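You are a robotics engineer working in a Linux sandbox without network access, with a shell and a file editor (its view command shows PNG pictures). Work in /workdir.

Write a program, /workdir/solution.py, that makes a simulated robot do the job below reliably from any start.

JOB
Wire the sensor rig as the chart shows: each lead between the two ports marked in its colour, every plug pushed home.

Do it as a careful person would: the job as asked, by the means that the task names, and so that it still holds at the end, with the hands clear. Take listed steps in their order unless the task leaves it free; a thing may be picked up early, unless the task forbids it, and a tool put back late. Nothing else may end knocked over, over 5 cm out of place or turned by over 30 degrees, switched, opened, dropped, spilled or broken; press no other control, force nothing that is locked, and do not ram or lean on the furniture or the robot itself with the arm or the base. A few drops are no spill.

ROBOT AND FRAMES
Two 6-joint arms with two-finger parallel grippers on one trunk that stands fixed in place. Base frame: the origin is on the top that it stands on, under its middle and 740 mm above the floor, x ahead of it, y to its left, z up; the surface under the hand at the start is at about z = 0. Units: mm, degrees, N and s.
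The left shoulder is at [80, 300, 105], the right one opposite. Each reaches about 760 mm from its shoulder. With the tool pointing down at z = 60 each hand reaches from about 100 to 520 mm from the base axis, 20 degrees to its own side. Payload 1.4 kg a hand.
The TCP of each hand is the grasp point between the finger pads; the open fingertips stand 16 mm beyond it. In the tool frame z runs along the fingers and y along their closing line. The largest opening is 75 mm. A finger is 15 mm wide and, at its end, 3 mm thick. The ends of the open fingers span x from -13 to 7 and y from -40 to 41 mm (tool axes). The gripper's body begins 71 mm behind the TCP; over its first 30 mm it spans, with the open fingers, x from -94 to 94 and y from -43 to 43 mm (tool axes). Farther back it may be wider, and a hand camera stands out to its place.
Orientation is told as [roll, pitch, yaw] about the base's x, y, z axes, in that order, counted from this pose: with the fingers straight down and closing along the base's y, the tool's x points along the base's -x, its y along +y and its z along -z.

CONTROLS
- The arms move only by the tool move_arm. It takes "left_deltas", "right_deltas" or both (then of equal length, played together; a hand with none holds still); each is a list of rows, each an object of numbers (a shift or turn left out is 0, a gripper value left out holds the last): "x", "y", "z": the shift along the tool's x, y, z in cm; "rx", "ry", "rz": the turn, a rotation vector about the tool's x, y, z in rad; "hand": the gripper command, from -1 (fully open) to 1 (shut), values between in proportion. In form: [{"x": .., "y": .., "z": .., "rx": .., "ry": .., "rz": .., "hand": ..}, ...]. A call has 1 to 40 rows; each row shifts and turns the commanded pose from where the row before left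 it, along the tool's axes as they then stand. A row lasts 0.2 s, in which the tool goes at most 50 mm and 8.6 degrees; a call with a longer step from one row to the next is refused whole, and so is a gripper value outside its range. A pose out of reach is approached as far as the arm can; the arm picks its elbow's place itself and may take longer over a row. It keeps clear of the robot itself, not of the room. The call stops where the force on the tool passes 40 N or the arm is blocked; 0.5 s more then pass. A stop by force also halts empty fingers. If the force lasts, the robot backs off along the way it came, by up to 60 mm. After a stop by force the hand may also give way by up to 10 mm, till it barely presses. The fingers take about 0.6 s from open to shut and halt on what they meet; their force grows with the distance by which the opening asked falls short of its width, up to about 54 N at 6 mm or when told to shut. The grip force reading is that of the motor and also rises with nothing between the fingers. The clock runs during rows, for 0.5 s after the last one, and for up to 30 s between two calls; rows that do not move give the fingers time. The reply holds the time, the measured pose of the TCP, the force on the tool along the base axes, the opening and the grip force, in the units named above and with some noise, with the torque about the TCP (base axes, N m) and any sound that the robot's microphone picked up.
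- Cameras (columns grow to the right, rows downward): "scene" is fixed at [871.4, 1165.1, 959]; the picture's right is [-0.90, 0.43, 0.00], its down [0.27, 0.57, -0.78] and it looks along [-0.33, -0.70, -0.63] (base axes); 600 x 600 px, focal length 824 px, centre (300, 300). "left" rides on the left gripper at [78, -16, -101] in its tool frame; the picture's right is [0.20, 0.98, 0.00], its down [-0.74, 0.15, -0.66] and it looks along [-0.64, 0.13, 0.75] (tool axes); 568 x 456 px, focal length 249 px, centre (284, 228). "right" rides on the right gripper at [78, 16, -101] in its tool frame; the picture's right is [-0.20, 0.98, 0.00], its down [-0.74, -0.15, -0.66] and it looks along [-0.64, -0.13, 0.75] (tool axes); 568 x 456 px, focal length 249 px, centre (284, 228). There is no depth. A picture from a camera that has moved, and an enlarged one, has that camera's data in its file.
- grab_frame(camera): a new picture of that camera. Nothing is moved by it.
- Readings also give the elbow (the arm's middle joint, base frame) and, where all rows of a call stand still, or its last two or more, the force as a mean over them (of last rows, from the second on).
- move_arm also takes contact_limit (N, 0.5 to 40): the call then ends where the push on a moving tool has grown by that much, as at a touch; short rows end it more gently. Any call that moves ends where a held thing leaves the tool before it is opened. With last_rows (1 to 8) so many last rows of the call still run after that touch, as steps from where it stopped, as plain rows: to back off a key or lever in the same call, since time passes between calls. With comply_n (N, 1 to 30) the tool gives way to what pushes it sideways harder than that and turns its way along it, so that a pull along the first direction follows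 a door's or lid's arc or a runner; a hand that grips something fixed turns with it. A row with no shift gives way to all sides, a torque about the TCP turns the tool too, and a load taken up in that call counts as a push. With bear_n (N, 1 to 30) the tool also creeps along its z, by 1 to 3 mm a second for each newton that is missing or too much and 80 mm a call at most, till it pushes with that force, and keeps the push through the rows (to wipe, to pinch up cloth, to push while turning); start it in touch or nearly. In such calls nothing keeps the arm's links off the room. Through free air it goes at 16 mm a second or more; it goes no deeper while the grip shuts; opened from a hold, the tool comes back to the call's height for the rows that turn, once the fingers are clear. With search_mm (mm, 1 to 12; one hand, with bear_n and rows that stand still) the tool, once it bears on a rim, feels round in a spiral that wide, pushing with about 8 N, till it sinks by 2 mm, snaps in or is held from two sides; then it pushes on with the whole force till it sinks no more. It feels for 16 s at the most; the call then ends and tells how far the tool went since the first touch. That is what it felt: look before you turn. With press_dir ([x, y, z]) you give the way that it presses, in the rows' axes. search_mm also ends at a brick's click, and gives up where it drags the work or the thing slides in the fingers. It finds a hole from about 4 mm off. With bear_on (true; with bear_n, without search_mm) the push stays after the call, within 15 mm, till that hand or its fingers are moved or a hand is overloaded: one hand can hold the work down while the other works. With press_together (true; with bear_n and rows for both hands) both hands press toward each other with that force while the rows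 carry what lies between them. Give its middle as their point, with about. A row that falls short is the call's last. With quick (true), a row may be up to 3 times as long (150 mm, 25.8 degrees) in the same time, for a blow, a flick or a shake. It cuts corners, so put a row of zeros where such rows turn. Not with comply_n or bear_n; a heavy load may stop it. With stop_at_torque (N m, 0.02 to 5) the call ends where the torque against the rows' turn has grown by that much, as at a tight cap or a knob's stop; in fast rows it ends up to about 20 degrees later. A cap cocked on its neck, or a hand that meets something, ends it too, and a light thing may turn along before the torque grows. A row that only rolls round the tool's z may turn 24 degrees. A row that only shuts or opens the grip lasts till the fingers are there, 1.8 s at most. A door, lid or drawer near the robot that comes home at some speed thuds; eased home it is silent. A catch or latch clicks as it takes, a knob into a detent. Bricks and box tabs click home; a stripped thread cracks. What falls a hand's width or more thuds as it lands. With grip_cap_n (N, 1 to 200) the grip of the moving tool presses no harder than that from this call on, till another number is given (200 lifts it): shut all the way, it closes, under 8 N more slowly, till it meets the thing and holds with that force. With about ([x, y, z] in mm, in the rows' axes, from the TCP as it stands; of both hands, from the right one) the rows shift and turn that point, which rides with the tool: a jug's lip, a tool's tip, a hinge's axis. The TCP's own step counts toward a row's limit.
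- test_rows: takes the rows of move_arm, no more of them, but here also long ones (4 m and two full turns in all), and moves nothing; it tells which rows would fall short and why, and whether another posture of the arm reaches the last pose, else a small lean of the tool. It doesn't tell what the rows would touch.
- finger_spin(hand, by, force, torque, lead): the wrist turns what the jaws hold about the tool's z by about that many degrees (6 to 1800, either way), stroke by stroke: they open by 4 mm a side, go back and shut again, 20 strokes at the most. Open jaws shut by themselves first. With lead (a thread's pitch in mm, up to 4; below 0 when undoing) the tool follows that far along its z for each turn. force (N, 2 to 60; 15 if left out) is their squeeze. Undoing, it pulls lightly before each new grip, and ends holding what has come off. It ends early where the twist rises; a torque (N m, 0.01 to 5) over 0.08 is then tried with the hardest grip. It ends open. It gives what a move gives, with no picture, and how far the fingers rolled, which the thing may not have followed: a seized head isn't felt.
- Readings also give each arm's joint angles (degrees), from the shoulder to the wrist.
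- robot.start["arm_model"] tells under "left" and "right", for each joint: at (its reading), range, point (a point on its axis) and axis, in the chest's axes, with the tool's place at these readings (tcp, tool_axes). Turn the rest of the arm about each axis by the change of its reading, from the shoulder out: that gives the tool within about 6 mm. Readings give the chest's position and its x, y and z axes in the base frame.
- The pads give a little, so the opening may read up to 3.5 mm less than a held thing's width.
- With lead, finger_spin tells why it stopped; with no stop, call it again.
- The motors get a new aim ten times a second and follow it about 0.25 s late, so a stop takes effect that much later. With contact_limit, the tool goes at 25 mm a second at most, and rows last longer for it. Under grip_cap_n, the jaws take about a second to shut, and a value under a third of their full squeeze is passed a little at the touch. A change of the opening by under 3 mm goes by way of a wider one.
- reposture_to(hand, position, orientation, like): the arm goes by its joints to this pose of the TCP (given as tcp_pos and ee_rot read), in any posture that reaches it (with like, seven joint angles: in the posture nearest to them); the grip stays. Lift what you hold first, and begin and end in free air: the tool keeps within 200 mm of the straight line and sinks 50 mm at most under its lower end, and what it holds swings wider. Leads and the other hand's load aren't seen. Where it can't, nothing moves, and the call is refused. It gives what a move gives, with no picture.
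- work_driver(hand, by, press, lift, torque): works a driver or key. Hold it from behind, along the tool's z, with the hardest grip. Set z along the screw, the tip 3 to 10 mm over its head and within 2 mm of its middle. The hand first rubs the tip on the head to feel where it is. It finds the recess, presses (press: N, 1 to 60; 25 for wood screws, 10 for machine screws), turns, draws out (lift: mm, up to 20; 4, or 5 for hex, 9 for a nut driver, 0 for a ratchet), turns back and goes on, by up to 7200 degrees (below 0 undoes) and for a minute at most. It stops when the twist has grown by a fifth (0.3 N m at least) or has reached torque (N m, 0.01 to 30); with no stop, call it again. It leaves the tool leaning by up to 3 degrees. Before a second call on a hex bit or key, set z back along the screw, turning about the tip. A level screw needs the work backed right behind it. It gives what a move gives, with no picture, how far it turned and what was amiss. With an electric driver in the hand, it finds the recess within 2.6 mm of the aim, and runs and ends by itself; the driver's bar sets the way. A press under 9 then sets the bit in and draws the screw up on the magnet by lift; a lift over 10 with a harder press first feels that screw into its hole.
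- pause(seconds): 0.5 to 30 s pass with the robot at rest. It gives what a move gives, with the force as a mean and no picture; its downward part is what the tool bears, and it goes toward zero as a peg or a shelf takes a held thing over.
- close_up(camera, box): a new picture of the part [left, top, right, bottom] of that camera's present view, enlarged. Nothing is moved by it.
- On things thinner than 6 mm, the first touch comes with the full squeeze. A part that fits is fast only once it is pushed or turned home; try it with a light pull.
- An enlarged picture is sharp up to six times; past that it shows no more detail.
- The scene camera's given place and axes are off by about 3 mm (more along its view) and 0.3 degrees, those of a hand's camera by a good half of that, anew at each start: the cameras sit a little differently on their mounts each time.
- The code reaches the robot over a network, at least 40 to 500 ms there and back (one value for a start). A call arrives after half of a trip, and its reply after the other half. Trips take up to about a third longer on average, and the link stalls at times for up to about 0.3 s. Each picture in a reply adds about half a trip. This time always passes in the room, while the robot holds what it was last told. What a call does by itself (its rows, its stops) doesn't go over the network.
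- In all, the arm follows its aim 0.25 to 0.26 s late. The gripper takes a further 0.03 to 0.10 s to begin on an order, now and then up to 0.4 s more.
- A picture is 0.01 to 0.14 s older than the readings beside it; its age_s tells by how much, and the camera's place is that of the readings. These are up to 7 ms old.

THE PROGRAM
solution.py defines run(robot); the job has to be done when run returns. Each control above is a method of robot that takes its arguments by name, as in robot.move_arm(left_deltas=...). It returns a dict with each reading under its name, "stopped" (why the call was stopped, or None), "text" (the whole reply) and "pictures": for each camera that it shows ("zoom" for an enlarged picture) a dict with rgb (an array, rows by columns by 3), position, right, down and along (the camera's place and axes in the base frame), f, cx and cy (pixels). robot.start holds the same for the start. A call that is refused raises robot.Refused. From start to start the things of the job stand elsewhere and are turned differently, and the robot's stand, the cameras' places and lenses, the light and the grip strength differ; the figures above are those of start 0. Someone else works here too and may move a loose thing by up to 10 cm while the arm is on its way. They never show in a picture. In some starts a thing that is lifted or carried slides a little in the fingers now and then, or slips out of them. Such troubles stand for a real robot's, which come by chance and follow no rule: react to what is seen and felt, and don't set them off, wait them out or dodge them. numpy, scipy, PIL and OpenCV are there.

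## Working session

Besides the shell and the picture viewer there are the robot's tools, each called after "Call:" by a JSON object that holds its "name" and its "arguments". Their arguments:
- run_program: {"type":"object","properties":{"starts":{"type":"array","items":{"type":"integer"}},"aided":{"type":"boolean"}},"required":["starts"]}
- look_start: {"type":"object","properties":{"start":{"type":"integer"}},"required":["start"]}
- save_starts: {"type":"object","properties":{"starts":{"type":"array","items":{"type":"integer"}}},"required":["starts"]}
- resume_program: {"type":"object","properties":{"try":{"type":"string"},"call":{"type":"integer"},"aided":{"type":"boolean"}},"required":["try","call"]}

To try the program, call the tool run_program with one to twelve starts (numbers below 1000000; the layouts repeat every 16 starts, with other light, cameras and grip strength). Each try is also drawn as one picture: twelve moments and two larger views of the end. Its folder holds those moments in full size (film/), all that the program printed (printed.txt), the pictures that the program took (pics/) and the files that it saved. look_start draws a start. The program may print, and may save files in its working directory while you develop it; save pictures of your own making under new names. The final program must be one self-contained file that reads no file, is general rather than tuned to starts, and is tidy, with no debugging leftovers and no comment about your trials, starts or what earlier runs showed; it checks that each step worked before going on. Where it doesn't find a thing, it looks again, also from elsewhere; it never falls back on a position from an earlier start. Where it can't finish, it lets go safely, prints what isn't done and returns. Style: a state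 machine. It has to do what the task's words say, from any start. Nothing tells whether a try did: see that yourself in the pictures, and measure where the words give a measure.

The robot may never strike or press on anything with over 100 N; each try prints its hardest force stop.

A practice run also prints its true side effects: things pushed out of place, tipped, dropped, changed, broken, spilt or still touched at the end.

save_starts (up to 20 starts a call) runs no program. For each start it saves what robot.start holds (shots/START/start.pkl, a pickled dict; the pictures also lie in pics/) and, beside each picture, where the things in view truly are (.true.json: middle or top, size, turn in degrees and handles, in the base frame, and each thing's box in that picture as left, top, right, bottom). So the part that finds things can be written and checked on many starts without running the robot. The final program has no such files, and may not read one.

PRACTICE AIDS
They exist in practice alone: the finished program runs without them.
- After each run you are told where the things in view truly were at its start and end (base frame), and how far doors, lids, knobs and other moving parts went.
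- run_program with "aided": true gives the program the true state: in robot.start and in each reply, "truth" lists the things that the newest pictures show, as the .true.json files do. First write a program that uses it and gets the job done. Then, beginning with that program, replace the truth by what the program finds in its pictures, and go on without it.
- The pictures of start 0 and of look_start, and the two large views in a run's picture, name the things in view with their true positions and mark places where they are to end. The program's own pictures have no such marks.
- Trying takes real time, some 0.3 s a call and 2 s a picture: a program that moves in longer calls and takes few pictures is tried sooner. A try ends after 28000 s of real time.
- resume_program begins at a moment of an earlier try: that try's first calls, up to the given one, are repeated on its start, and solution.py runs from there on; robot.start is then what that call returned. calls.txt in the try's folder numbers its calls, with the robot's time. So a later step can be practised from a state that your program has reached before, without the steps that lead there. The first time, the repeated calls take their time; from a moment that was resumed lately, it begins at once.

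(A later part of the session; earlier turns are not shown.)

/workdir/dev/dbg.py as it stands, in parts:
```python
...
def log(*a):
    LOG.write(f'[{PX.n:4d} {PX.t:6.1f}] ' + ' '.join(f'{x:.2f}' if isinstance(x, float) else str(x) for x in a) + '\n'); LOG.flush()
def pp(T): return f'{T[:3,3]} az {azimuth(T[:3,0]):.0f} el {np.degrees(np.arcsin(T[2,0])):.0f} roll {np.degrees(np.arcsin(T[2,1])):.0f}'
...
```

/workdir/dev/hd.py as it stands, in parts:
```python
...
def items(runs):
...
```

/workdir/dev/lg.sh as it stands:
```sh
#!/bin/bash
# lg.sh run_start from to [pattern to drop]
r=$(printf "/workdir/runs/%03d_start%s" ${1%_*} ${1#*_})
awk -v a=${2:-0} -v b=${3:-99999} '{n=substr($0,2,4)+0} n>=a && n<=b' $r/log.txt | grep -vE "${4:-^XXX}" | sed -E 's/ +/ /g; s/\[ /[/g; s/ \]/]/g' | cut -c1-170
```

Call:
{"name": "run_program", "arguments": {"starts": [0,1,2,3,4,5,6,7,8,9], "aided": true}}

```text
start 0: the program ran to its end; ended at 1196 s after 641 calls; force stops 1, the hardest at 40 N; side effects: orange lead b is still touched; orange lead is still touched; picture: runs/040_start0/film.png
truly, at the start (base frame, mm): blue lead middle [433.0, 585.0, 3.0]; blue plug middle [380.0, 481.0, 5.0], turned -18.0 degrees; blue plug middle [418.0, 469.0, 5.0], turned -18.0 degrees; yellow lead middle [617.0, 454.0, 3.0]; yellow plug middle [531.0, 371.0, 6.0], turned -37.0 degrees; yellow plug middle [563.0, 347.0, 6.0], turned -37.0 degrees; red lead middle [678.0, 392.0, 3.0]; red plug middle [584.0, 321.0, 6.0], turned -43.0 degrees; red plug middle [613.0, 294.0, 6.0], turned -43.0 degrees; green lead middle [10.0, 70.0, 3.0]; green plug middle [90.0, 171.0, 7.0], turned -47.0 degrees; green plug middle [117.0, 141.0, 7.0], turned -47.0 degrees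; purple lead middle [98.0, -18.0, 3.0]; purple plug middle [206.0, 29.0, 5.0], turned -76.0 degrees; purple plug middle [215.0, -10.0, 5.0], turned -76.0 degrees; orange lead middle [145.0, -150.0, 3.0]
truly, at the end (base frame, mm): blue lead middle [459.0, 216.0, 90.0]; blue plug middle [388.0, 144.0, 56.0], turned -45.0 degrees; blue plug middle [431.0, 321.0, 56.0], turned -46.0 degrees; yellow lead middle [389.0, 231.0, 112.0]; yellow plug middle [397.0, 287.0, 53.0], turned -168.0 degrees; yellow plug middle [455.0, 212.0, 53.0], turned -33.0 degrees; red lead middle [361.0, 182.0, 85.0]; red plug middle [356.0, 245.0, 56.0], turned -161.0 degrees; red plug middle [421.0, 179.0, 56.0], turned -55.0 degrees; green lead middle [299.0, 122.0, 62.0]; green plug middle [354.0, 110.0, 45.0], turned -30.0 degrees; green plug middle [321.0, 211.0, 45.0], turned -49.0 degrees; purple lead middle [405.0, 162.0, 83.0]; purple plug middle [490.0, 246.0, 56.0], turned 137.0 degrees; purple plug middle [279.0, 168.0, 56.0], turned -43.0 degrees; orange lead middle [239.0, 138.0, 65.0]
plugs 11 setbacks {'red': 2, 'yellow': 1, 'orange': 2, 'purple': 6} sim 1196s real 2716s cpu 113s

start 1: the program ran to its end; ended at 1159 s after 740 calls; force stops 0; side effects: purple lead a is still touched; purple lead is still touched; picture: runs/040_start1/film.png
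truly, at the start (base frame, mm): blue lead middle [522.0, 567.0, 3.0]; blue plug middle [433.0, 490.0, 5.0], turned -39.0 degrees; blue plug middle [464.0, 465.0, 5.0], turned -39.0 degrees; yellow lead middle [633.0, 482.0, 3.0]; yellow plug middle [554.0, 392.0, 6.0], turned -32.0 degrees; yellow plug middle [588.0, 371.0, 6.0], turned -32.0 degrees; red lead middle [680.0, 386.0, 3.0]; red plug middle [590.0, 310.0, 6.0], turned -40.0 degrees; red plug middle [620.0, 284.0, 6.0], turned -40.0 degrees; green lead middle [9.0, -6.0, 3.0]; green plug middle [93.0, 91.0, 7.0], turned -50.0 degrees; green plug middle [119.0, 60.0, 7.0], turned -50.0 degrees; purple lead middle [89.0, -43.0, 3.0]; purple plug middle [186.0, 32.0, 5.0], turned -57.0 degrees; purple plug middle [195.0, -8.0, 5.0], turned -55.0 degrees; orange lead middle [145.0, -126.0, 3.0]
truly, at the end (base frame, mm): blue lead middle [460.0, 217.0, 109.0]; blue plug middle [387.0, 144.0, 56.0], turned -46.0 degrees; blue plug middle [432.0, 320.0, 56.0], turned -46.0 degrees; yellow lead middle [422.0, 315.0, 81.0]; yellow plug middle [455.0, 212.0, 53.0], turned -93.0 degrees; yellow plug middle [397.0, 287.0, 53.0], turned 68.0 degrees; red lead middle [387.0, 221.0, 93.0]; red plug middle [354.0, 244.0, 56.0], turned -161.0 degrees; red plug middle [421.0, 178.0, 56.0], turned -126.0 degrees; green lead middle [286.0, 124.0, 59.0]; green plug middle [321.0, 211.0, 45.0], turned -16.0 degrees; green plug middle [354.0, 110.0, 45.0], turned -38.0 degrees; purple lead middle [199.0, 124.0, 114.0]; purple plug middle [172.0, 107.0, 56.0], turned 45.0 degrees; purple plug middle [279.0, 168.0, 56.0], turned -45.0 degrees; orange lead middle [251.0, 94.0, 62.0]
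plugs 11 setbacks {'red': 2, 'yellow': 2, 'orange': 5, 'blue': 3, 'purple': 1} sim 1159s real 2773s cpu 114s

start 2: the program ran to its end; ended at 1194 s after 601 calls; force stops 1, the hardest at 40 N; side effects: none; picture: runs/040_start2/film.png
truly, at the start (base frame, mm): blue lead middle [447.0, 497.0, 3.0]; blue plug middle [351.0, 429.0, 5.0], turned -45.0 degrees; blue plug middle [379.0, 401.0, 5.0], turned -45.0 degrees; yellow lead middle [610.0, 438.0, 3.0]; yellow plug middle [525.0, 354.0, 6.0], turned -36.0 degrees; yellow plug middle [557.0, 330.0, 6.0], turned -36.0 degrees; red lead middle [684.0, 408.0, 3.0]; red plug middle [610.0, 316.0, 6.0], turned -29.0 degrees; red plug middle [644.0, 296.0, 6.0], turned -29.0 degrees; green lead middle [11.0, 127.0, 3.0]; green plug middle [119.0, 195.0, 7.0], turned -67.0 degrees; green plug middle [135.0, 158.0, 7.0], turned -67.0 degrees; purple lead middle [111.0, -49.0, 3.0]; purple plug middle [197.0, 32.0, 5.0], turned -56.0 degrees; purple plug middle [219.0, -1.0, 5.0], turned -56.0 degrees; orange lead middle [190.0, -115.0, 3.0]
truly, at the end (base frame, mm): blue lead middle [452.0, 219.0, 127.0]; blue plug middle [387.0, 144.0, 56.0], turned -46.0 degrees; blue plug middle [431.0, 320.0, 56.0], turned -46.0 degrees; yellow lead middle [484.0, 283.0, 66.0]; yellow plug middle [397.0, 287.0, 53.0], turned -91.0 degrees; yellow plug middle [455.0, 212.0, 53.0], turned -31.0 degrees; red lead middle [416.0, 260.0, 78.0]; red plug middle [355.0, 245.0, 55.0], turned 148.0 degrees; red plug middle [421.0, 179.0, 56.0], turned 144.0 degrees; green lead middle [311.0, 109.0, 73.0]; green plug middle [354.0, 110.0, 45.0], turned -3.0 degrees; green plug middle [321.0, 211.0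, 45.0], turned -31.0 degrees; purple lead middle [250.0, 299.0, 52.0]; purple plug middle [260.0, 403.0, 14.0], turned -79.0 degrees; purple plug middle [279.0, 169.0, 56.0], turned -44.0 degrees; orange lead middle [285.0, 133.0, 80.0]
plugs 11 setbacks {'red': 2, 'yellow': 1, 'orange': 2, 'purple': 5} sim 1194s real 2657s cpu 105s

start 3: the program ran to its end; ended at 1182 s after 707 calls; force stops 0; side effects: purple lead a is still touched; purple lead is still touched; picture: runs/040_start3/film.png
truly, at the start (base frame, mm): blue lead middle [506.0, 504.0, 3.0]; blue plug middle [397.0, 461.0, 5.0], turned -59.0 degrees; blue plug middle [417.0, 427.0, 5.0], turned -59.0 degrees; yellow lead middle [644.0, 488.0, 3.0]; yellow plug middle [564.0, 399.0, 6.0], turned -33.0 degrees; yellow plug middle [597.0, 378.0, 6.0], turned -33.0 degrees; red lead middle [700.0, 371.0, 3.0]; red plug middle [595.0, 317.0, 6.0], turned -53.0 degrees; red plug middle [619.0, 285.0, 6.0], turned -53.0 degrees; green plug middle [118.0, 101.0, 7.0], turned -43.0 degrees; purple lead middle [140.0, -52.0, 3.0]; purple plug middle [232.0, 21.0, 5.0], turned -62.0 degrees; purple plug middle [251.0, -15.0, 5.0], turned -62.0 degrees; orange lead middle [292.0, -188.0, 3.0]; orange plug middle [330.0, -74.0, 6.0], turned -28.0 degrees; orange plug middle [365.0, -92.0, 6.0], turned -28.0 degrees
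truly, at the end (base frame, mm): blue lead middle [453.0, 212.0, 84.0]; blue plug middle [388.0, 144.0, 56.0], turned -44.0 degrees; blue plug middle [431.0, 320.0, 56.0], turned -46.0 degrees; yellow lead middle [417.0, 201.0, 108.0]; yellow plug middle [455.0, 212.0, 53.0], turned -147.0 degrees; yellow plug middle [397.0, 287.0, 53.0], turned -42.0 degrees; red lead middle [368.0, 194.0, 63.0]; red plug middle [356.0, 245.0, 56.0], turned -123.0 degrees; red plug middle [421.0, 179.0, 55.0], turned -41.0 degrees; green lead middle [310.0, 107.0, 72.0]; green plug middle [354.0, 110.0, 45.0], turned -3.0 degrees; green plug middle [321.0, 211.0, 45.0], turned -39.0 degrees; purple lead middle [218.0, 167.0, 45.0]; purple plug middle [186.0, 119.0, 51.0], turned 153.0 degrees; purple plug middle [279.0, 169.0, 56.0], turned -45.0 degrees; orange lead middle [288.0, 132.0, 81.0]
plugs 11 setbacks {'red': 2, 'yellow': 5, 'orange': 1, 'purple': 12} sim 1182s real 2850s cpu 127s

start 4: the program ran to its end; ended at 1156 s after 683 calls; force stops 0; side effects: none; picture: runs/040_start4/film.png
truly, at the start (base frame, mm): blue lead middle [643.0, 517.0, 4.0]; blue plug middle [534.0, 474.0, 5.0], turned -58.0 degrees; blue plug middle [551.0, 449.0, 5.0], turned -66.0 degrees; yellow lead middle [627.0, 467.0, 4.0]; yellow plug middle [543.0, 390.0, 6.0], turned 126.0 degrees; yellow plug middle [564.0, 365.0, 6.0], turned 149.0 degrees; red lead middle [697.0, 418.0, 3.0]; red plug middle [644.0, 312.0, 6.0], turned -15.0 degrees; red plug middle [683.0, 302.0, 6.0], turned -16.0 degrees; green lead middle [40.0, -16.0, 3.0]; green plug middle [127.0, 78.0, 7.0], turned -52.0 degrees; green plug middle [152.0, 46.0, 7.0], turned -52.0 degrees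; purple lead middle [129.0, -79.0, 3.0]; purple plug middle [199.0, 16.0, 5.0], turned -46.0 degrees; purple plug middle [227.0, -13.0, 5.0], turned -46.0 degrees; orange lead middle [240.0, -155.0, 3.0]
truly, at the end (base frame, mm): blue lead middle [456.0, 221.0, 74.0]; blue plug middle [387.0, 144.0, 56.0], turned 135.0 degrees; blue plug middle [432.0, 320.0, 56.0], turned 134.0 degrees; yellow lead middle [451.0, 299.0, 57.0]; yellow plug middle [455.0, 212.0, 53.0], turned -180.0 degrees; yellow plug middle [397.0, 287.0, 53.0], turned 154.0 degrees; red lead middle [420.0, 257.0, 82.0]; red plug middle [355.0, 245.0, 55.0], turned -43.0 degrees; red plug middle [421.0, 178.0, 57.0], turned -54.0 degrees; green lead middle [284.0, 120.0, 67.0]; green plug middle [321.0, 211.0, 45.0], turned 2.0 degrees; green plug middle [354.0, 110.0, 45.0], turned -43.0 degrees; purple lead middle [397.0, 221.0, 78.0]; purple plug middle [489.0, 246.0, 56.0], turned 135.0 degrees; purple plug middle [279.0, 168.0, 56.0], turned -44.0 degrees; orange lead middle [287.0, 128.0, 101.0]
plugs 12 setbacks {'red': 3, 'orange': 1, 'blue': 6} sim 1156s real 2602s cpu 112s

start 5: the program ran to its end; ended at 1166 s after 674 calls; force stops 0; side effects: purple lead is still touched; picture: runs/040_start5/film.png
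truly, at the start (base frame, mm): blue lead middle [518.0, 460.0, 3.0]; blue plug middle [416.0, 402.0, 5.0], turned -51.0 degrees; blue plug middle [442.0, 371.0, 5.0], turned -51.0 degrees; yellow lead middle [579.0, 368.0, 3.0]; yellow plug middle [473.0, 312.0, 6.0], turned -53.0 degrees; yellow plug middle [497.0, 280.0, 6.0], turned -53.0 degrees; red lead middle [634.0, 315.0, 3.0]; red plug middle [531.0, 257.0, 6.0], turned -51.0 degrees; green lead middle [-22.0, -8.0, 3.0]; green plug middle [33.0, 108.0, 7.0], turned -34.0 degrees; green plug middle [66.0, 85.0, 7.0], turned -34.0 degrees; purple lead middle [85.0, -138.0, 3.0]; purple plug middle [181.0, -70.0, 5.0], turned -64.0 degrees; purple plug middle [198.0, -106.0, 5.0], turned -64.0 degrees; orange lead middle [165.0, -280.0, 3.0]; orange plug middle [220.0, -173.0, 6.0], turned -37.0 degrees
truly, at the end (base frame, mm): blue lead middle [388.0, 137.0, 93.0]; blue plug middle [316.0, 73.0, 56.0], turned -45.0 degrees; blue plug middle [361.0, 249.0, 56.0], turned -46.0 degrees; yellow lead middle [400.0, 227.0, 58.0]; yellow plug middle [385.0, 142.0, 53.0], turned -125.0 degrees; yellow plug middle [327.0, 217.0, 53.0], turned -60.0 degrees; red lead middle [281.0, 121.0, 88.0]; red plug middle [285.0, 174.0, 56.0], turned -158.0 degrees; red plug middle [350.0, 108.0, 55.0], turned -33.0 degrees; green lead middle [239.0, 37.0, 74.0]; green plug middle [283.0, 40.0, 45.0], turned -21.0 degrees; green plug middle [250.0, 140.0, 45.0], turned -62.0 degrees; purple lead middle [304.0, 222.0, 55.0]; purple plug middle [382.0, 293.0, 11.0], turned -10.0 degrees; purple plug middle [208.0, 99.0, 57.0], turned -45.0 degrees; orange lead middle [224.0, 55.0, 96.0]
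plugs 11 setbacks {'red': 2, 'green': 1, 'yellow': 1, 'orange': 1, 'blue': 1, 'purple': 8} sim 1166s real 2790s cpu 122s

start 6: the program ran to its end; ended at 863 s after 546 calls; force stops 0; side effects: none; picture: runs/040_start6/film.png
truly, at the start (base frame, mm): blue lead middle [395.0, 432.0, 3.0]; blue plug middle [290.0, 378.0, 5.0], turned -53.0 degrees; blue plug middle [314.0, 346.0, 5.0], turned -53.0 degrees; yellow lead middle [565.0, 406.0, 3.0]; yellow plug middle [470.0, 324.0, 6.0], turned -44.0 degrees; yellow plug middle [503.0, 310.0, 6.0], turned -46.0 degrees; red lead middle [624.0, 333.0, 4.0]; red plug middle [546.0, 247.0, 6.0], turned 135.0 degrees; red plug middle [575.0, 231.0, 6.0], turned 162.0 degrees; green lead middle [-40.0, 20.0, 3.0]; green plug middle [44.0, 117.0, 7.0], turned -50.0 degrees; green plug middle [70.0, 86.0, 7.0], turned -50.0 degrees; purple lead middle [104.0, -164.0, 4.0]; purple plug middle [166.0, -65.0, 5.0], turned -40.0 degrees; purple plug middle [196.0, -91.0, 5.0], turned -44.0 degrees; orange lead middle [117.0, -217.0, 3.0]
truly, at the end (base frame, mm): blue lead middle [387.0, 144.0, 87.0]; blue plug middle [316.0, 73.0, 56.0], turned -45.0 degrees; blue plug middle [361.0, 250.0, 56.0], turned -46.0 degrees; yellow lead middle [397.0, 222.0, 61.0]; yellow plug middle [385.0, 142.0, 53.0], turned -103.0 degrees; yellow plug middle [326.0, 216.0, 53.0], turned -59.0 degrees; red lead middle [361.0, 182.0, 70.0]; red plug middle [284.0, 174.0, 56.0], turned 90.0 degrees; red plug middle [351.0, 108.0, 56.0], turned 151.0 degrees; green lead middle [222.0, 54.0, 57.0]; green plug middle [283.0, 40.0, 45.0], turned -12.0 degrees; green plug middle [250.0, 140.0, 45.0], turned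 -67.0 degrees; purple lead middle [320.0, 161.0, 106.0]; purple plug middle [419.0, 176.0, 56.0], turned -46.0 degrees; purple plug middle [209.0, 98.0, 56.0], turned -44.0 degrees; orange lead middle [219.0, 50.0, 89.0]
plugs 12 setbacks {'green': 1, 'orange': 1, 'purple': 1} sim 863s real 2194s cpu 93s

start 7: the program ran to its end; ended at 1194 s after 755 calls; force stops 0; side effects: none; picture: runs/040_start7/film.png
truly, at the start (base frame, mm): blue lead middle [491.0, 529.0, 3.0]; blue plug middle [398.0, 458.0, 5.0], turned -43.0 degrees; blue plug middle [427.0, 431.0, 5.0], turned -43.0 degrees; yellow lead middle [649.0, 465.0, 3.0]; yellow plug middle [558.0, 387.0, 6.0], turned -40.0 degrees; yellow plug middle [588.0, 362.0, 6.0], turned -40.0 degrees; red lead middle [713.0, 397.0, 3.0]; red plug middle [615.0, 331.0, 6.0], turned -46.0 degrees; red plug middle [642.0, 302.0, 6.0], turned -46.0 degrees; green lead middle [70.0, -28.0, 3.0]; green plug middle [129.0, 85.0, 7.0], turned -37.0 degrees; green plug middle [162.0, 62.0, 7.0], turned -37.0 degrees; purple lead middle [188.0, -102.0, 3.0]; purple plug middle [248.0, -1.0, 5.0], turned -41.0 degrees; purple plug middle [278.0, -28.0, 5.0], turned -41.0 degrees; orange lead middle [260.0, -204.0, 3.0]
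truly, at the end (base frame, mm): blue lead middle [440.0, 224.0, 76.0]; blue plug middle [388.0, 145.0, 56.0], turned -44.0 degrees; blue plug middle [431.0, 321.0, 56.0], turned -44.0 degrees; yellow lead middle [452.0, 300.0, 59.0]; yellow plug middle [397.0, 287.0, 53.0], turned -14.0 degrees; yellow plug middle [455.0, 212.0, 53.0], turned -8.0 degrees; red lead middle [369.0, 193.0, 66.0]; red plug middle [355.0, 245.0, 55.0], turned -125.0 degrees; green lead middle [282.0, 119.0, 68.0]; green plug middle [321.0, 211.0, 45.0], turned 10.0 degrees; green plug middle [354.0, 110.0, 45.0], turned -40.0 degrees; purple lead middle [404.0, 227.0, 84.0]; purple plug middle [490.0, 247.0, 56.0], turned 135.0 degrees; purple plug middle [279.0, 168.0, 56.0], turned -44.0 degrees; orange lead middle [284.0, 121.0, 102.0]; orange plug middle [245.0, 134.0, 53.0], turned 64.0 degrees
plugs 11 setbacks {'red': 2, 'orange': 1, 'purple': 3, 'blue': 1} sim 1193s real 3229s cpu 131s

start 8: the program ran to its end; ended at 1171 s after 746 calls; force stops 0; side effects: blue lead a is still touched; blue lead is still touched; picture: runs/040_start8/film.png
truly, at the start (base frame, mm): blue lead middle [542.0, 431.0, 4.0]; blue plug middle [431.0, 391.0, 5.0], turned -60.0 degrees; blue plug middle [451.0, 357.0, 5.0], turned -59.0 degrees; yellow lead middle [566.0, 382.0, 4.0]; yellow plug middle [473.0, 310.0, 6.0], turned -43.0 degrees; yellow plug middle [498.0, 280.0, 6.0], turned -42.0 degrees; red lead middle [657.0, 275.0, 3.0]; red plug middle [549.0, 229.0, 6.0], turned -57.0 degrees; red plug middle [570.0, 195.0, 6.0], turned -57.0 degrees; green lead middle [-35.0, 55.0, 3.0]; green plug middle [28.0, 166.0, 7.0], turned -39.0 degrees; green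 plug middle [60.0, 141.0, 7.0], turned -39.0 degrees; purple lead middle [47.0, -132.0, 4.0]; purple plug middle [124.0, -34.0, 5.0], turned -45.0 degrees; purple plug middle [141.0, -76.0, 5.0], turned -42.0 degrees; orange lead middle [54.0, -193.0, 4.0]
truly, at the end (base frame, mm): blue lead middle [460.0, 295.0, 34.0]; blue plug middle [397.0, 307.0, 54.0], turned -46.0 degrees; blue plug middle [401.0, 379.0, 5.0], turned -168.0 degrees; yellow lead middle [419.0, 213.0, 66.0]; yellow plug middle [327.0, 217.0, 53.0], turned -102.0 degrees; yellow plug middle [385.0, 142.0, 53.0], turned -43.0 degrees; red lead middle [422.0, 155.0, 59.0]; red plug middle [483.0, 145.0, 11.0], turned 48.0 degrees; red plug middle [351.0, 108.0, 55.0], turned -34.0 degrees; green lead middle [305.0, 83.0, 67.0]; green plug middle [283.0, 40.0, 45.0], turned 18.0 degrees; green plug middle [250.0, 140.0, 45.0], turned -40.0 degrees; purple lead middle [189.0, -106.0, 3.0]; purple plug middle [102.0, -33.0, 5.0], turned 35.0 degrees; purple plug middle [113.0, -16.0, 5.0], turned 43.0 degrees; orange lead middle [167.0, -9.0, 62.0]
plugs 7 setbacks {'red': 12, 'green': 8, 'yellow': 1, 'orange': 4, 'blue': 3} sim 1171s real 2590s cpu 140s

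start 9: the program ran to its end; ended at 1185 s after 618 calls; force stops 0; side effects: orange lead b is still touched; orange lead is still touched; picture: runs/040_start9/film.png
truly, at the start (base frame, mm): blue lead middle [551.0, 544.0, 3.0]; blue plug middle [461.0, 469.0, 5.0], turned -41.0 degrees; blue plug middle [491.0, 443.0, 5.0], turned -41.0 degrees; yellow lead middle [692.0, 438.0, 3.0]; yellow plug middle [575.0, 409.0, 6.0], turned -70.0 degrees; yellow plug middle [592.0, 374.0, 6.0], turned -63.0 degrees; red lead middle [647.0, 333.0, 4.0]; red plug middle [613.0, 218.0, 6.0], turned -10.0 degrees; red plug middle [651.0, 217.0, 6.0], turned -4.0 degrees; green lead middle [85.0, -49.0, 4.0]; green plug middle [108.0, 77.0, 7.0], turned -19.0 degrees; green plug middle [145.0, 63.0, 7.0], turned -20.0 degrees; purple lead middle [114.0, -99.0, 4.0]; purple plug middle [175.0, 1.0, 5.0], turned -41.0 degrees; purple plug middle [205.0, -25.0, 5.0], turned -41.0 degrees; orange lead middle [198.0, -123.0, 3.0]
truly, at the end (base frame, mm): blue lead middle [454.0, 225.0, 86.0]; blue plug middle [387.0, 144.0, 56.0], turned -45.0 degrees; blue plug middle [431.0, 322.0, 56.0], turned -46.0 degrees; yellow lead middle [466.0, 291.0, 52.0]; yellow plug middle [397.0, 287.0, 53.0], turned -59.0 degrees; yellow plug middle [455.0, 212.0, 53.0], turned 1.0 degrees; red lead middle [335.0, 230.0, 96.0]; red plug middle [355.0, 245.0, 56.0], turned -163.0 degrees; red plug middle [421.0, 179.0, 56.0], turned -34.0 degrees; green lead middle [283.0, 117.0, 68.0]; green plug middle [321.0, 211.0, 45.0], turned -10.0 degrees; green plug middle [354.0, 110.0, 45.0], turned -39.0 degrees; purple lead middle [421.0, 181.0, 91.0]; purple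 plug middle [488.0, 245.0, 56.0], turned -45.0 degrees; purple plug middle [280.0, 168.0, 56.0], turned 136.0 degrees; orange lead middle [182.0, 124.0, 51.0]
plugs 11 setbacks {'orange': 13, 'purple': 3} sim 1184s real 2680s cpu 111s
```

```bash
cd /workdir; cat > dev/pp.py <<'EOF'
"""per-plug summary: pp.py RUN"""
import sys,re,glob,collections
tot=collections.Counter(); tt=collections.Counter()
for f in sorted(glob.glob(f'/workdir/runs/{int(sys.argv[1]):03d}_start*/log.txt'),key=lambda f:int(f.split('start')[1].split('/')[0])):
    segs=[]; cur=None; last=None
    for l in open(f):
        m=re.match(r'\[\s*(\d+)\s+([\d.]+)\] (.*)',l)
        if not m: continue
        n,t,r=int(m[1]),float(m[2]),m[3].strip()
        if r.startswith('STATE'):
            s=r.split()
            if last: tt[last[0]]+=t-last[1]
            last=(s[1],t); tot[s[1]]+=1
            if s[1]=='choose':
                if cur: cur['t']=t-cur['t0']
                cur=dict(n=n,t0=t,c=collections.Counter(),name='',t=None); segs.append(cur)
            elif cur:
                cur['c'][s[1]]+=1; cur['tl']=t
                if s[1] in('search','release','retake'): cur['name']=s[2][0]+s[3]
        elif cur and 'heard' in r and 'pop' in r: cur['c']['pop']+=1; tot['pop']+=1
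        elif cur and ('SHORT' in r): cur['c']['SHORT']+=1
    out=[]
    for s in segs:
        c=s['c']
        if not c or set(c)<={'finish','report','last_inspect'}: continue
        ex=''.join(f'{a}{c[k]}' for k,a,lo in (('search','s',1),('pick','p',1),('lay_down','L',0),('turn','t',1),('push','u',1),('lost','X',0),('back_off','B',0),('pop','!',0),('inspect','I',0),('retake','R',0),('put_aside','A',0)) if c[k]>lo)
        T=s['t'] or s.get('tl',0)-s['t0']
        out.append(f"{s['name']}"+(f"@{s['n']}" if T>95 or c['pop'] or c['inspect'] else '')+f":{T:.0f}{ex}"+('' if c['release'] else '-'))
    print(f.split('/')[3][4:],' '.join(out))
print({k:(v,round(tt[k])) for k,v in tot.items()})
EOF
python3 dev/pp.py 40
```

```text
start0 r2:76p2L1 r8:82p2L1 g9:59 g4:59 y1:67 y7:86p2L1 o5:66 o11:85p2L1 b6:71 b3:62 p10:62 p0@454:297s4p6L2t4u2X1B1 o11@609:81!1I1R1-
start1 r2:73p2L1 r8:74p2L1 g4:58 g9:65 y7@189:131s2p3L1t3X1B1 y1:59 o5:62 o11@345:144s5p6L1 b6@429:105t2u2 b3@493:152t5B2!1 @609:24I1- y7:54 p10:58 p0:62p2L1-
start2 r2@18:97p2L1 r8@69:97p2L1 g9:60 g4:63 y1:66 y7@231:178t2u3 o5:61 o11@345:98s2p3L1 b6@392:160u4 b3:62 p10:62 p0@530:113s3p4L2B1-
start3 r2:65p2L1 r8:70p2L1 g9:45 g4:50 y7:87s3p4L1 y1@239:119p2L1u2B1 o5:52 o11:72p2L1 b6:52 b3:69t2 p10:80u2 p0@510:336s6p10L4t3u3X1B1A1- p0:47t2-
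start4 r2:77p2L1 r8:81p2L1 g4:62 g9:78 y7@194:63!1 @234:11I1- r8:81s2p2 y1:63 o5:69 o11:83p2L1 b6@410:155s5p5t2X1B1 b3@499:122s2p2t3 p10:59 p0:67 @648:35I1-
start5 r2:57 r8:90s3p3 g9:68p2L1 g4:60 y7:55 y1@224:109s2p2u2 o5:90u2 o11:86p2L1 b6:56 b3:94s2p2t2X1B1 p10:61 p0@506:299s4p8L4t4X1B1-
start6 r2:54 r8:61 g9:64p2L1 g4:45 y7:51 y1@203:133u3 o5:58 o11:79p2L1 b6:55 b3:55 p10:53 p0:88p2L1 @515:23I1-
start7 r2:68p2L1 r8:59 g4:47 g9:62 y7:58 y1:60 o5:80u2 o11:76p2L1 b6:54 b3:54 p10:52 p0@463:159p2L1u3 b6@543:94u2!1I1R1 p0@597:95u2!1I1R1 p10@649:87u2!1I1R1 r2@699:24I1R1-
start8 r2:57 r8@56:206s4p4L1X1B1A1- g9:66 g4@246:335s3p7L4t6u3X1 y1:57 y7:92s2p2t2X1B1 o5:64 o11@577:140s5p5u2 b6@666:113s3p3t3-
start9 r2:62 r8:63 g4:61 g9:54 y7:61 y1:64 o11@231:296s5p5t2u4X1B1 o5:55A1- b6:61 b3:62 p10@455:161s3p4L1t3X1B1 p0:75 o5:66p2L1-
{'prepare': (10, 87), 'find_rig': (10, 25), 'calibrate': (10, 247), 'study_chart': (10, 51), 'choose': (132, 0), 'search': (170, 569), 'pick': (214, 2726), 'lay_down': (47, 393), 'turn': (153, 3588), 'line_up': (153, 570), 'touch': (141, 1005), 'push': (145, 1557), 'release': (115, 286), 'back_off': (14, 43), 'lost': (11, 8), 'inspect': (9, 213), 'retake': (5, 32), 'pop': (6, 0), 'last_inspect': (2, 0), 'put_aside': (3, 0), 'finish': (2, 11), 'report': (2, 0)}
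```

```bash
cd /workdir; for a in "40_0 454" "40_2 530" "40_3 510" "40_5 506" "40_7 463"; do echo "== $a"; dev/sm.sh $a 99999 -t | cut -c1-900; done
```

```text
== 40_0 454

@454 818s SEARCH purple 0 L456:.17(226,-15,5;-138) L459:.34(108,-25,16;-145 r87) L460:.27(162,29,16;55 r89) L461:.32(109,-25,16;-145 r88) L462:.17(182,70,8;77 r82) L465:.67(210,-32,8;-136 r86) @465PICK L467:.81(209,-30,8;-135 r84) H472:86>84c8,11[89.0/90] W(153,-78;180,-22) H487:20>16c-9,17[25.3/26] @487LINE_UP @488BACK_OFF !SHORT left hand out of reach, approached as far as the arm can row 1 (row 1: joint 4 at its end (1 is at the s! H492:q0.09 16>24c-13,23[9.9/2] @492LOST @492LAY_DOWN ->(282,-139;-51) @496PICK L498:.18(224,-69,8;-70 r89) 
@498 891s SEARCH purple 0 L501:.67(239,-66,16;113 e-25 r-58) @501PICK L503:.59(247,-69,5;116) 
@508 913s SEARCH purple 0 L511:.86(255,-102,6;-169) @511PICK L513:.95(257,-101,6;-169) H518:95>96c3,15[88.9/90] W(153,-78;-170,-44) H539:20>29c-8,20[38.3/38] W(175,-74;180,-5) H556:20>15c-7,8[24.9/8] @556LINE_UP H558:q0.58 15>14c-5,8[2.2/18] @558TOUCH seek[-3.5 6.2 -2.9] press[-5.6 4.7 -0.1] @566LINE_UP @566LAY_DOWN ->(-140,-202;-119) @570PICK L572:.00(-158,-217,5;0) 
@572 1036s SEARCH purple 0 L575:.32(-74,-7,13;-82) L576:.60(-52,-138,10;34 r-77) @576PICK L578:.75(-51,-136,11;31 e-9 r-78) H583:84>89c7,12[85.7/90] W(153,-78;180,-27) H600:20>25c-11,16[33.0/36] @600LINE_UP H602:q0.67 25>26c-11,17[1.2/3] @602TOUCH *snap* seek[-0.2 3.1 -9.4] 
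 @609INSPECT S2:.75/-0.3 S8:.00/1.5 S9:.83/-0.4 S4:.71/-0.2 S1:.74/0. S7:.90/-0.2 S5:.83/-0.3 S11:.73/2.3 S6:.90/0.4 S3:.55/0.4 S10:.90/0. S0:.74/0.2 S8:.19/0.6 S3:.67/-0.1 S8:.21/-0.1 S8:.19/1.1 @629RETAKE seek[-0.1 2.3 -16.1] press[1.1 3. -15.] press[2.1 3.5 -15.2] seek[3.8 3.6 -15.5] press[2.4 3.1 -15.3] press[2.4 3.3 -15.3] *pop* @641LINE_UP
== 40_2 530

@530 1049s SEARCH purple 0 L532:.85(187,2,5;65) @532PICK L534:.78(189,3,13;69 e-17 r-65) @538LAY_DOWN ->(326,6;158) @542PICK L544:.59(326,0,9;29 r89) @545BACK_OFF 
@548 1089s SEARCH purple 0 L551:.66(325,-4,9;28 r-88) @551PICK L553:.92(325,-7,9;28 r89) H558:q0.67 64>65c8,17[91.0/94] W(153,-66;180,-9) H574:20>-0c-2,11[8.7/35] @574LINE_UP @574LAY_DOWN ->(-78,-251;69) @578PICK L580:.44(-63,-236,18;-105 e41 r-10) 
@580 1162s SEARCH purple 0 @580LAST_INSPECT S2:.85/0. S8:.45/2.9 S9:.54/3.2 S4:.55/-0.7 S1:.84/-0.1 S7:.55/-0.2 S5:.89/-0.3 S11:.94/-0.2 S6:.50/0.5 S3:.79/-0.3 S10:.86/0.9 S8:.19/-0.6 S9:.70/0.5 S4:.68/-0.2 S6:.69/-0.4 S8:.18/-0.3 S8:.18/0.7
== 40_3 510

@510 798s SEARCH purple 0 L512:.57(101,-54,45;-142) @512PICK L514:.20(118,-43,45;172) 
@514 803s SEARCH purple 0 L517:.89(196,12,5;65) @517PICK L519:.84(195,13,5;65) @523LAY_DOWN ->(307,44;164) @527PICK L529:.62(299,36,11;25 e21 r-16) L531:.96(295,34,7;32) H536:85>85c8,16[88.8/90] W(149,72;170,-23) !SHORT left hand out of reach, approached as far as the arm can row 10 (row 10: joint 6 at its end (1 is at the! @537BACK_OFF H541:85>95c5,18[101.3/92] W(153,-78;-160,-39) H561:20>22c-7,27[29.9/29] @561LINE_UP H563:q0.50 22>24c-8,28[2.4/3] @563TOUCH seek[-0.8 4.5 -2.2] press[-2.6 0.1 0.8] @571LINE_UP H573:q0.20 23>22c-6,26[1.9/3] @573LOST @573LAY_DOWN ->(-138,-176;-123) @577PICK L579:.00(-157,-191,5;0) 
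@579 923s SEARCH purple 0 L583:.41(47,-138,5;121) L584:.62(96,-63,51;41 e-10 r-80) @584PICK L586:.17(75,-52,48;-7 r90) 
@586 937s SEARCH purple 0 L589:.94(32,-133,14;88 e-26 r53) @589PICK L591:.54(36,-134,16;89 e-43 r41) 
@596 958s SEARCH purple 0 L599:.81(35,-137,14;86 e-24 r56) @599PICK L601:.86(37,-141,9;92 r78) H606:93>92c4,10[93.1/66] W(153,-78;-170,-44) H627:20>16c-7,16[23.8/22] @627LINE_UP H629:16>15c-8,17[1.6/2] @629TOUCH seek[3.2 11.1 -1.5] press[1.1 12.9 0.9] @637LINE_UP H639:15>11c-6,13[3.0/1] @639TOUCH seek[0.9 2.6 -5.6] press[0.8 3. -5.9] seek[-0.4 1.9 -7.5] press[0.2 2.8 -5.8] press[0.6 3.2 -4.8] @652LINE_UP H654:11>-4c4,11[14.6/3] @654LAY_DOWN ->(-97,-236;66) @658PICK L660:.00(-117,-255,5;0) 
@660 1103s SEARCH purple 0 L663:.78(-83,-166,11;148 e7 r54) @663PICK L665:.50(-82,-166,11;148 e8 r60) @669LAY_DOWN ->(-37,-208;77) @673PICK L675:.36(-29,-203,8;-73 r89) @675PUT_ASIDE 
@675 1135s SEARCH purple 0 L677:.69(-16,-207,11;-5 r-49) @677PICK L679:.78(-16,-198,11;-178 e7 r57) L681:.80(-15,-199,5;-177) H686:95>94c2,11[93.7/109] W(153,-78;-160,-39) H707:20>32c-8,21[39.9/39]
== 40_5 506

@506 866s SEARCH purple 0 L510:.40(182,24,8;83 r89) L511:.24(85,-52,48;157 r88) L514:.31(181,34,5;83) L515:.26(244,-95,9;-80 r-48) L520:.81(182,25,13;84 r-82) @520PICK L522:.81(182,27,10;82 r-85) @526LAY_DOWN ->(328,-12;144) @530PICK L532:.89(328,-16,9;25 r89) 
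@537 922s SEARCH purple 0 L540:.70(322,-21,9;23 r89) @540PICK L542:.86(322,-23,9;23 r81) H546:70>66c10,13[88.7/89] W(153,-66;180,-10) H565:20>6c4,6[14.4/22] @565LINE_UP H567:6>4c4,6[1.7/7] @567TOUCH seek[-0.8 9.8 7.7] press[-2.7 11.9 10.2] @575LINE_UP H577:q0.33 4>-5c9,10[8.9/9] @577LOST @577LAY_DOWN ->(-121,-214;-85) @581PICK L583:.00(-110,-201,5;-140) 
@583 1016s SEARCH purple 0 L586:.80(-86,-189,12;148 e-16 r36) @586PICK L588:.79(-86,-190,12;147 e-18 r33) @592LAY_DOWN ->(-149,-166;51) @596PICK L598:.19(-137,-168,9;-68 r90) 
@598 1046s SEARCH purple 0 L601:.76(-155,-153,9;161 r78) @601PICK L603:.80(-152,-153,8;162 r78) H608:86>86c4,7[96.3/116] W(-153,-66;20,-24) H628:20>30c-2,21[38.9/43] W(-175,-74;0,-5) H649:20>46c-11,15[56.4/60] @649LAY_DOWN ->(-199,-143;-92) @653PICK L655:.65(-176,-137,8;-6 r85) L657:.82(-172,-137,8;-6 r86) H662:64>63c4,14[87.6/99] W(-153,-78;0,-7) @674BACK_OFF
== 40_7 463

@463 709s SEARCH purple 0 L467:.43(182,23,9;86 r84) L468:.44(182,23,8;85 r83) L471:.21(185,-1,5;123) L472:.13(137,18,13;1) L473:.31(182,19,8;85 r87) L474:.25(124,20,16;-9 r90) L479:.60(180,16,16;-92 r78) @479PICK L481:.72(181,22,9;86 r87) @485LAY_DOWN ->(307,25;161) @489PICK L491:.87(310,23,9;36 r89) H496:84>84c8,13[89.4/88] W(149,72;170,-22) H514:20>24c-10,21[32.2/30] @514LINE_UP H516:24>24c-11,22[0.5/2] @516TOUCH seek[0.1 3.6 -2.9] press[0.7 1.9 0.5] @523LINE_UP H525:24>11c-11,17[12.1/2] @525TOUCH seek[-0.2 6. -2.7] press[-2. 6.3 0.6] @533LINE_UP H535:11>24c-11,23[13.6/11] @535TOUCH *snap* seek[1.2 -0.3 -8.8] 
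 @543INSPECT S2:.32/0.3 S8:.00/0. S4:.40/-0.2 S9:.39/-0.2 S7:.36/-0.6 S1:.61/-0.3 S5:.28/-0.5 S11:.47/-0.6 S6:.60/2.4 S3:.46/0.6 S10:.34/3.1 S0:.33/2.6 S2:.62/-0.7 S8:.19/-0.4 S4:.68/-0.3 S9:.87/-0.2 S7:.60/-0.9 S5:.62/-0.6 S11:.83/0.7 S3:.69/-0.4 S10:.63/1.4 S0:.49/-0.3 S8:.18/-3. S0:.32/-2. S8:.17/0.2 S0:.45/0.3 @573RETAKE seek[1.6 2.2 -9.1] press[0.6 1. -8.4] press[0.2 1.2 -8.2] seek[0.8 2.3 -9.] press[0.2 1.2 -7.8] press[-0.3 0.9 -7.8] *pop* @587LINE_UP H589:10>9c-1,16[1.5/0] @589TOUCH *snap* seek[0. 1.8 -9.2] 
 @597INSPECT S2:.33/0.3 S8:.00/0. S4:.42/-0.2 S9:.39/-0.2 S7:.34/-0.9 S1:.73/-0.4 S5:.53/-0.5 S11:.47/-0.6 S3:.45/0.7 S10:.35/2.9 S0:.65/2.6 S6:.41/-0.9 S2:.60/-0.3 S8:.21/0.3 S4:.66/0.3 S9:.87/0.4 S7:.64/-0.1 S5:.62/0.3 S11:.83/1.4 S3:.62/0.2 S10:.63/2. S6:.92/-0.7 S8:.21/-2.3 S8:.19/0.1 @625RETAKE seek[1.5 2. -7.1] press[1. 0. -5.4] press[0.2 -0.3 -5.3] seek[0.2 2.5 -6.7] press[-1.1 0.8 -5.1] press[-1.6 0.5 -4.6] *pop* @639LINE_UP H641:10>8c5,18[2.9/6] @641TOUCH *snap* seek[-0.2 1. -5.] 
 @649INSPECT S2:.37/0.2 S8:.00/0. S4:.42/-0.2 S9:.39/-0.2 S7:.36/-0.6 S1:.71/0. S5:.26/-0.5 S11:.47/-0.6 S3:.45/0.7 S10:.37/3.3 S6:.66/-0.3 S0:.50/0.8 S2:.62/-0.1 S8:.19/0. S4:.66/0.2 S9:.87/0.3 S7:.63/-0.5 S5:.61/0.1 S11:.83/1.5 S3:.69/0.2 S10:.58/2.2 S0:.67/0.4 S8:.17/-3.2 S8:.19/-0.1 @677RETAKE seek[-0.1 0.6 -8.8] press[-1. 0.9 -8.] press[-0.4 1.1 -7.9] seek[-0.7 1.1 -7.8] press[-0.4 1.6 -7.1] press[-0.7 1.7 -6.9] *pop* @689LINE_UP H691:10>11c-1,17[1.6/3] @691TOUCH *snap* seek[0.1 1.3 -9.3] 
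 @699INSPECT S2:.38/0.1 S8:.00/0. S4:.42/-0.2 S9:.39/-0.7 S7:.35/-0.6 S1:.66/-0.1 S5:.24/-1. S11:.48/-0.5 S3:.46/0.6 S6:.66/-0.3 S0:.75/1.4 S10:.46/1.9 S2:.60/5.1 S8:.21/-0. S4:.71/0.2 S9:.83/0.2 S7:.68/-0.4 S5:.67/0.2 S11:.83/1.1 S3:.54/0.2 S10:.50/1. S8:.18/-2.3 S3:.46/-2.3 S10:.77/-1.2 S8:.41/0. S3:.71/1.3 @729RETAKE @729LAST_INSPECT S8:.00/0. S4:.42/-0.2 S9:.39/-0.7 S7:.35/-0.7 S1:.68/-0. S5:.24/-1. S11:.49/-0.5 S3:.45/0.7 S6:.66/-0.3 S0:.73/1.4 S10:.47/1.9 S8:.20/0.1 S4:.74/0.3 S9:.86/0.3 S7:.63/-0.4 S5:.71/0.2 S11:.83/1.3 S3:.56/0.3 S10:.49/1.4 S8:.19/-2.4 S10:.81/-1.1 S8:.19/-0.
```

```bash
cd /workdir/dev; python3 vw.py 4 380 40_0:455,464,467,472 40_5:516,520,532,546 40_3:517,519,531,561
```

```text
(no output)
```

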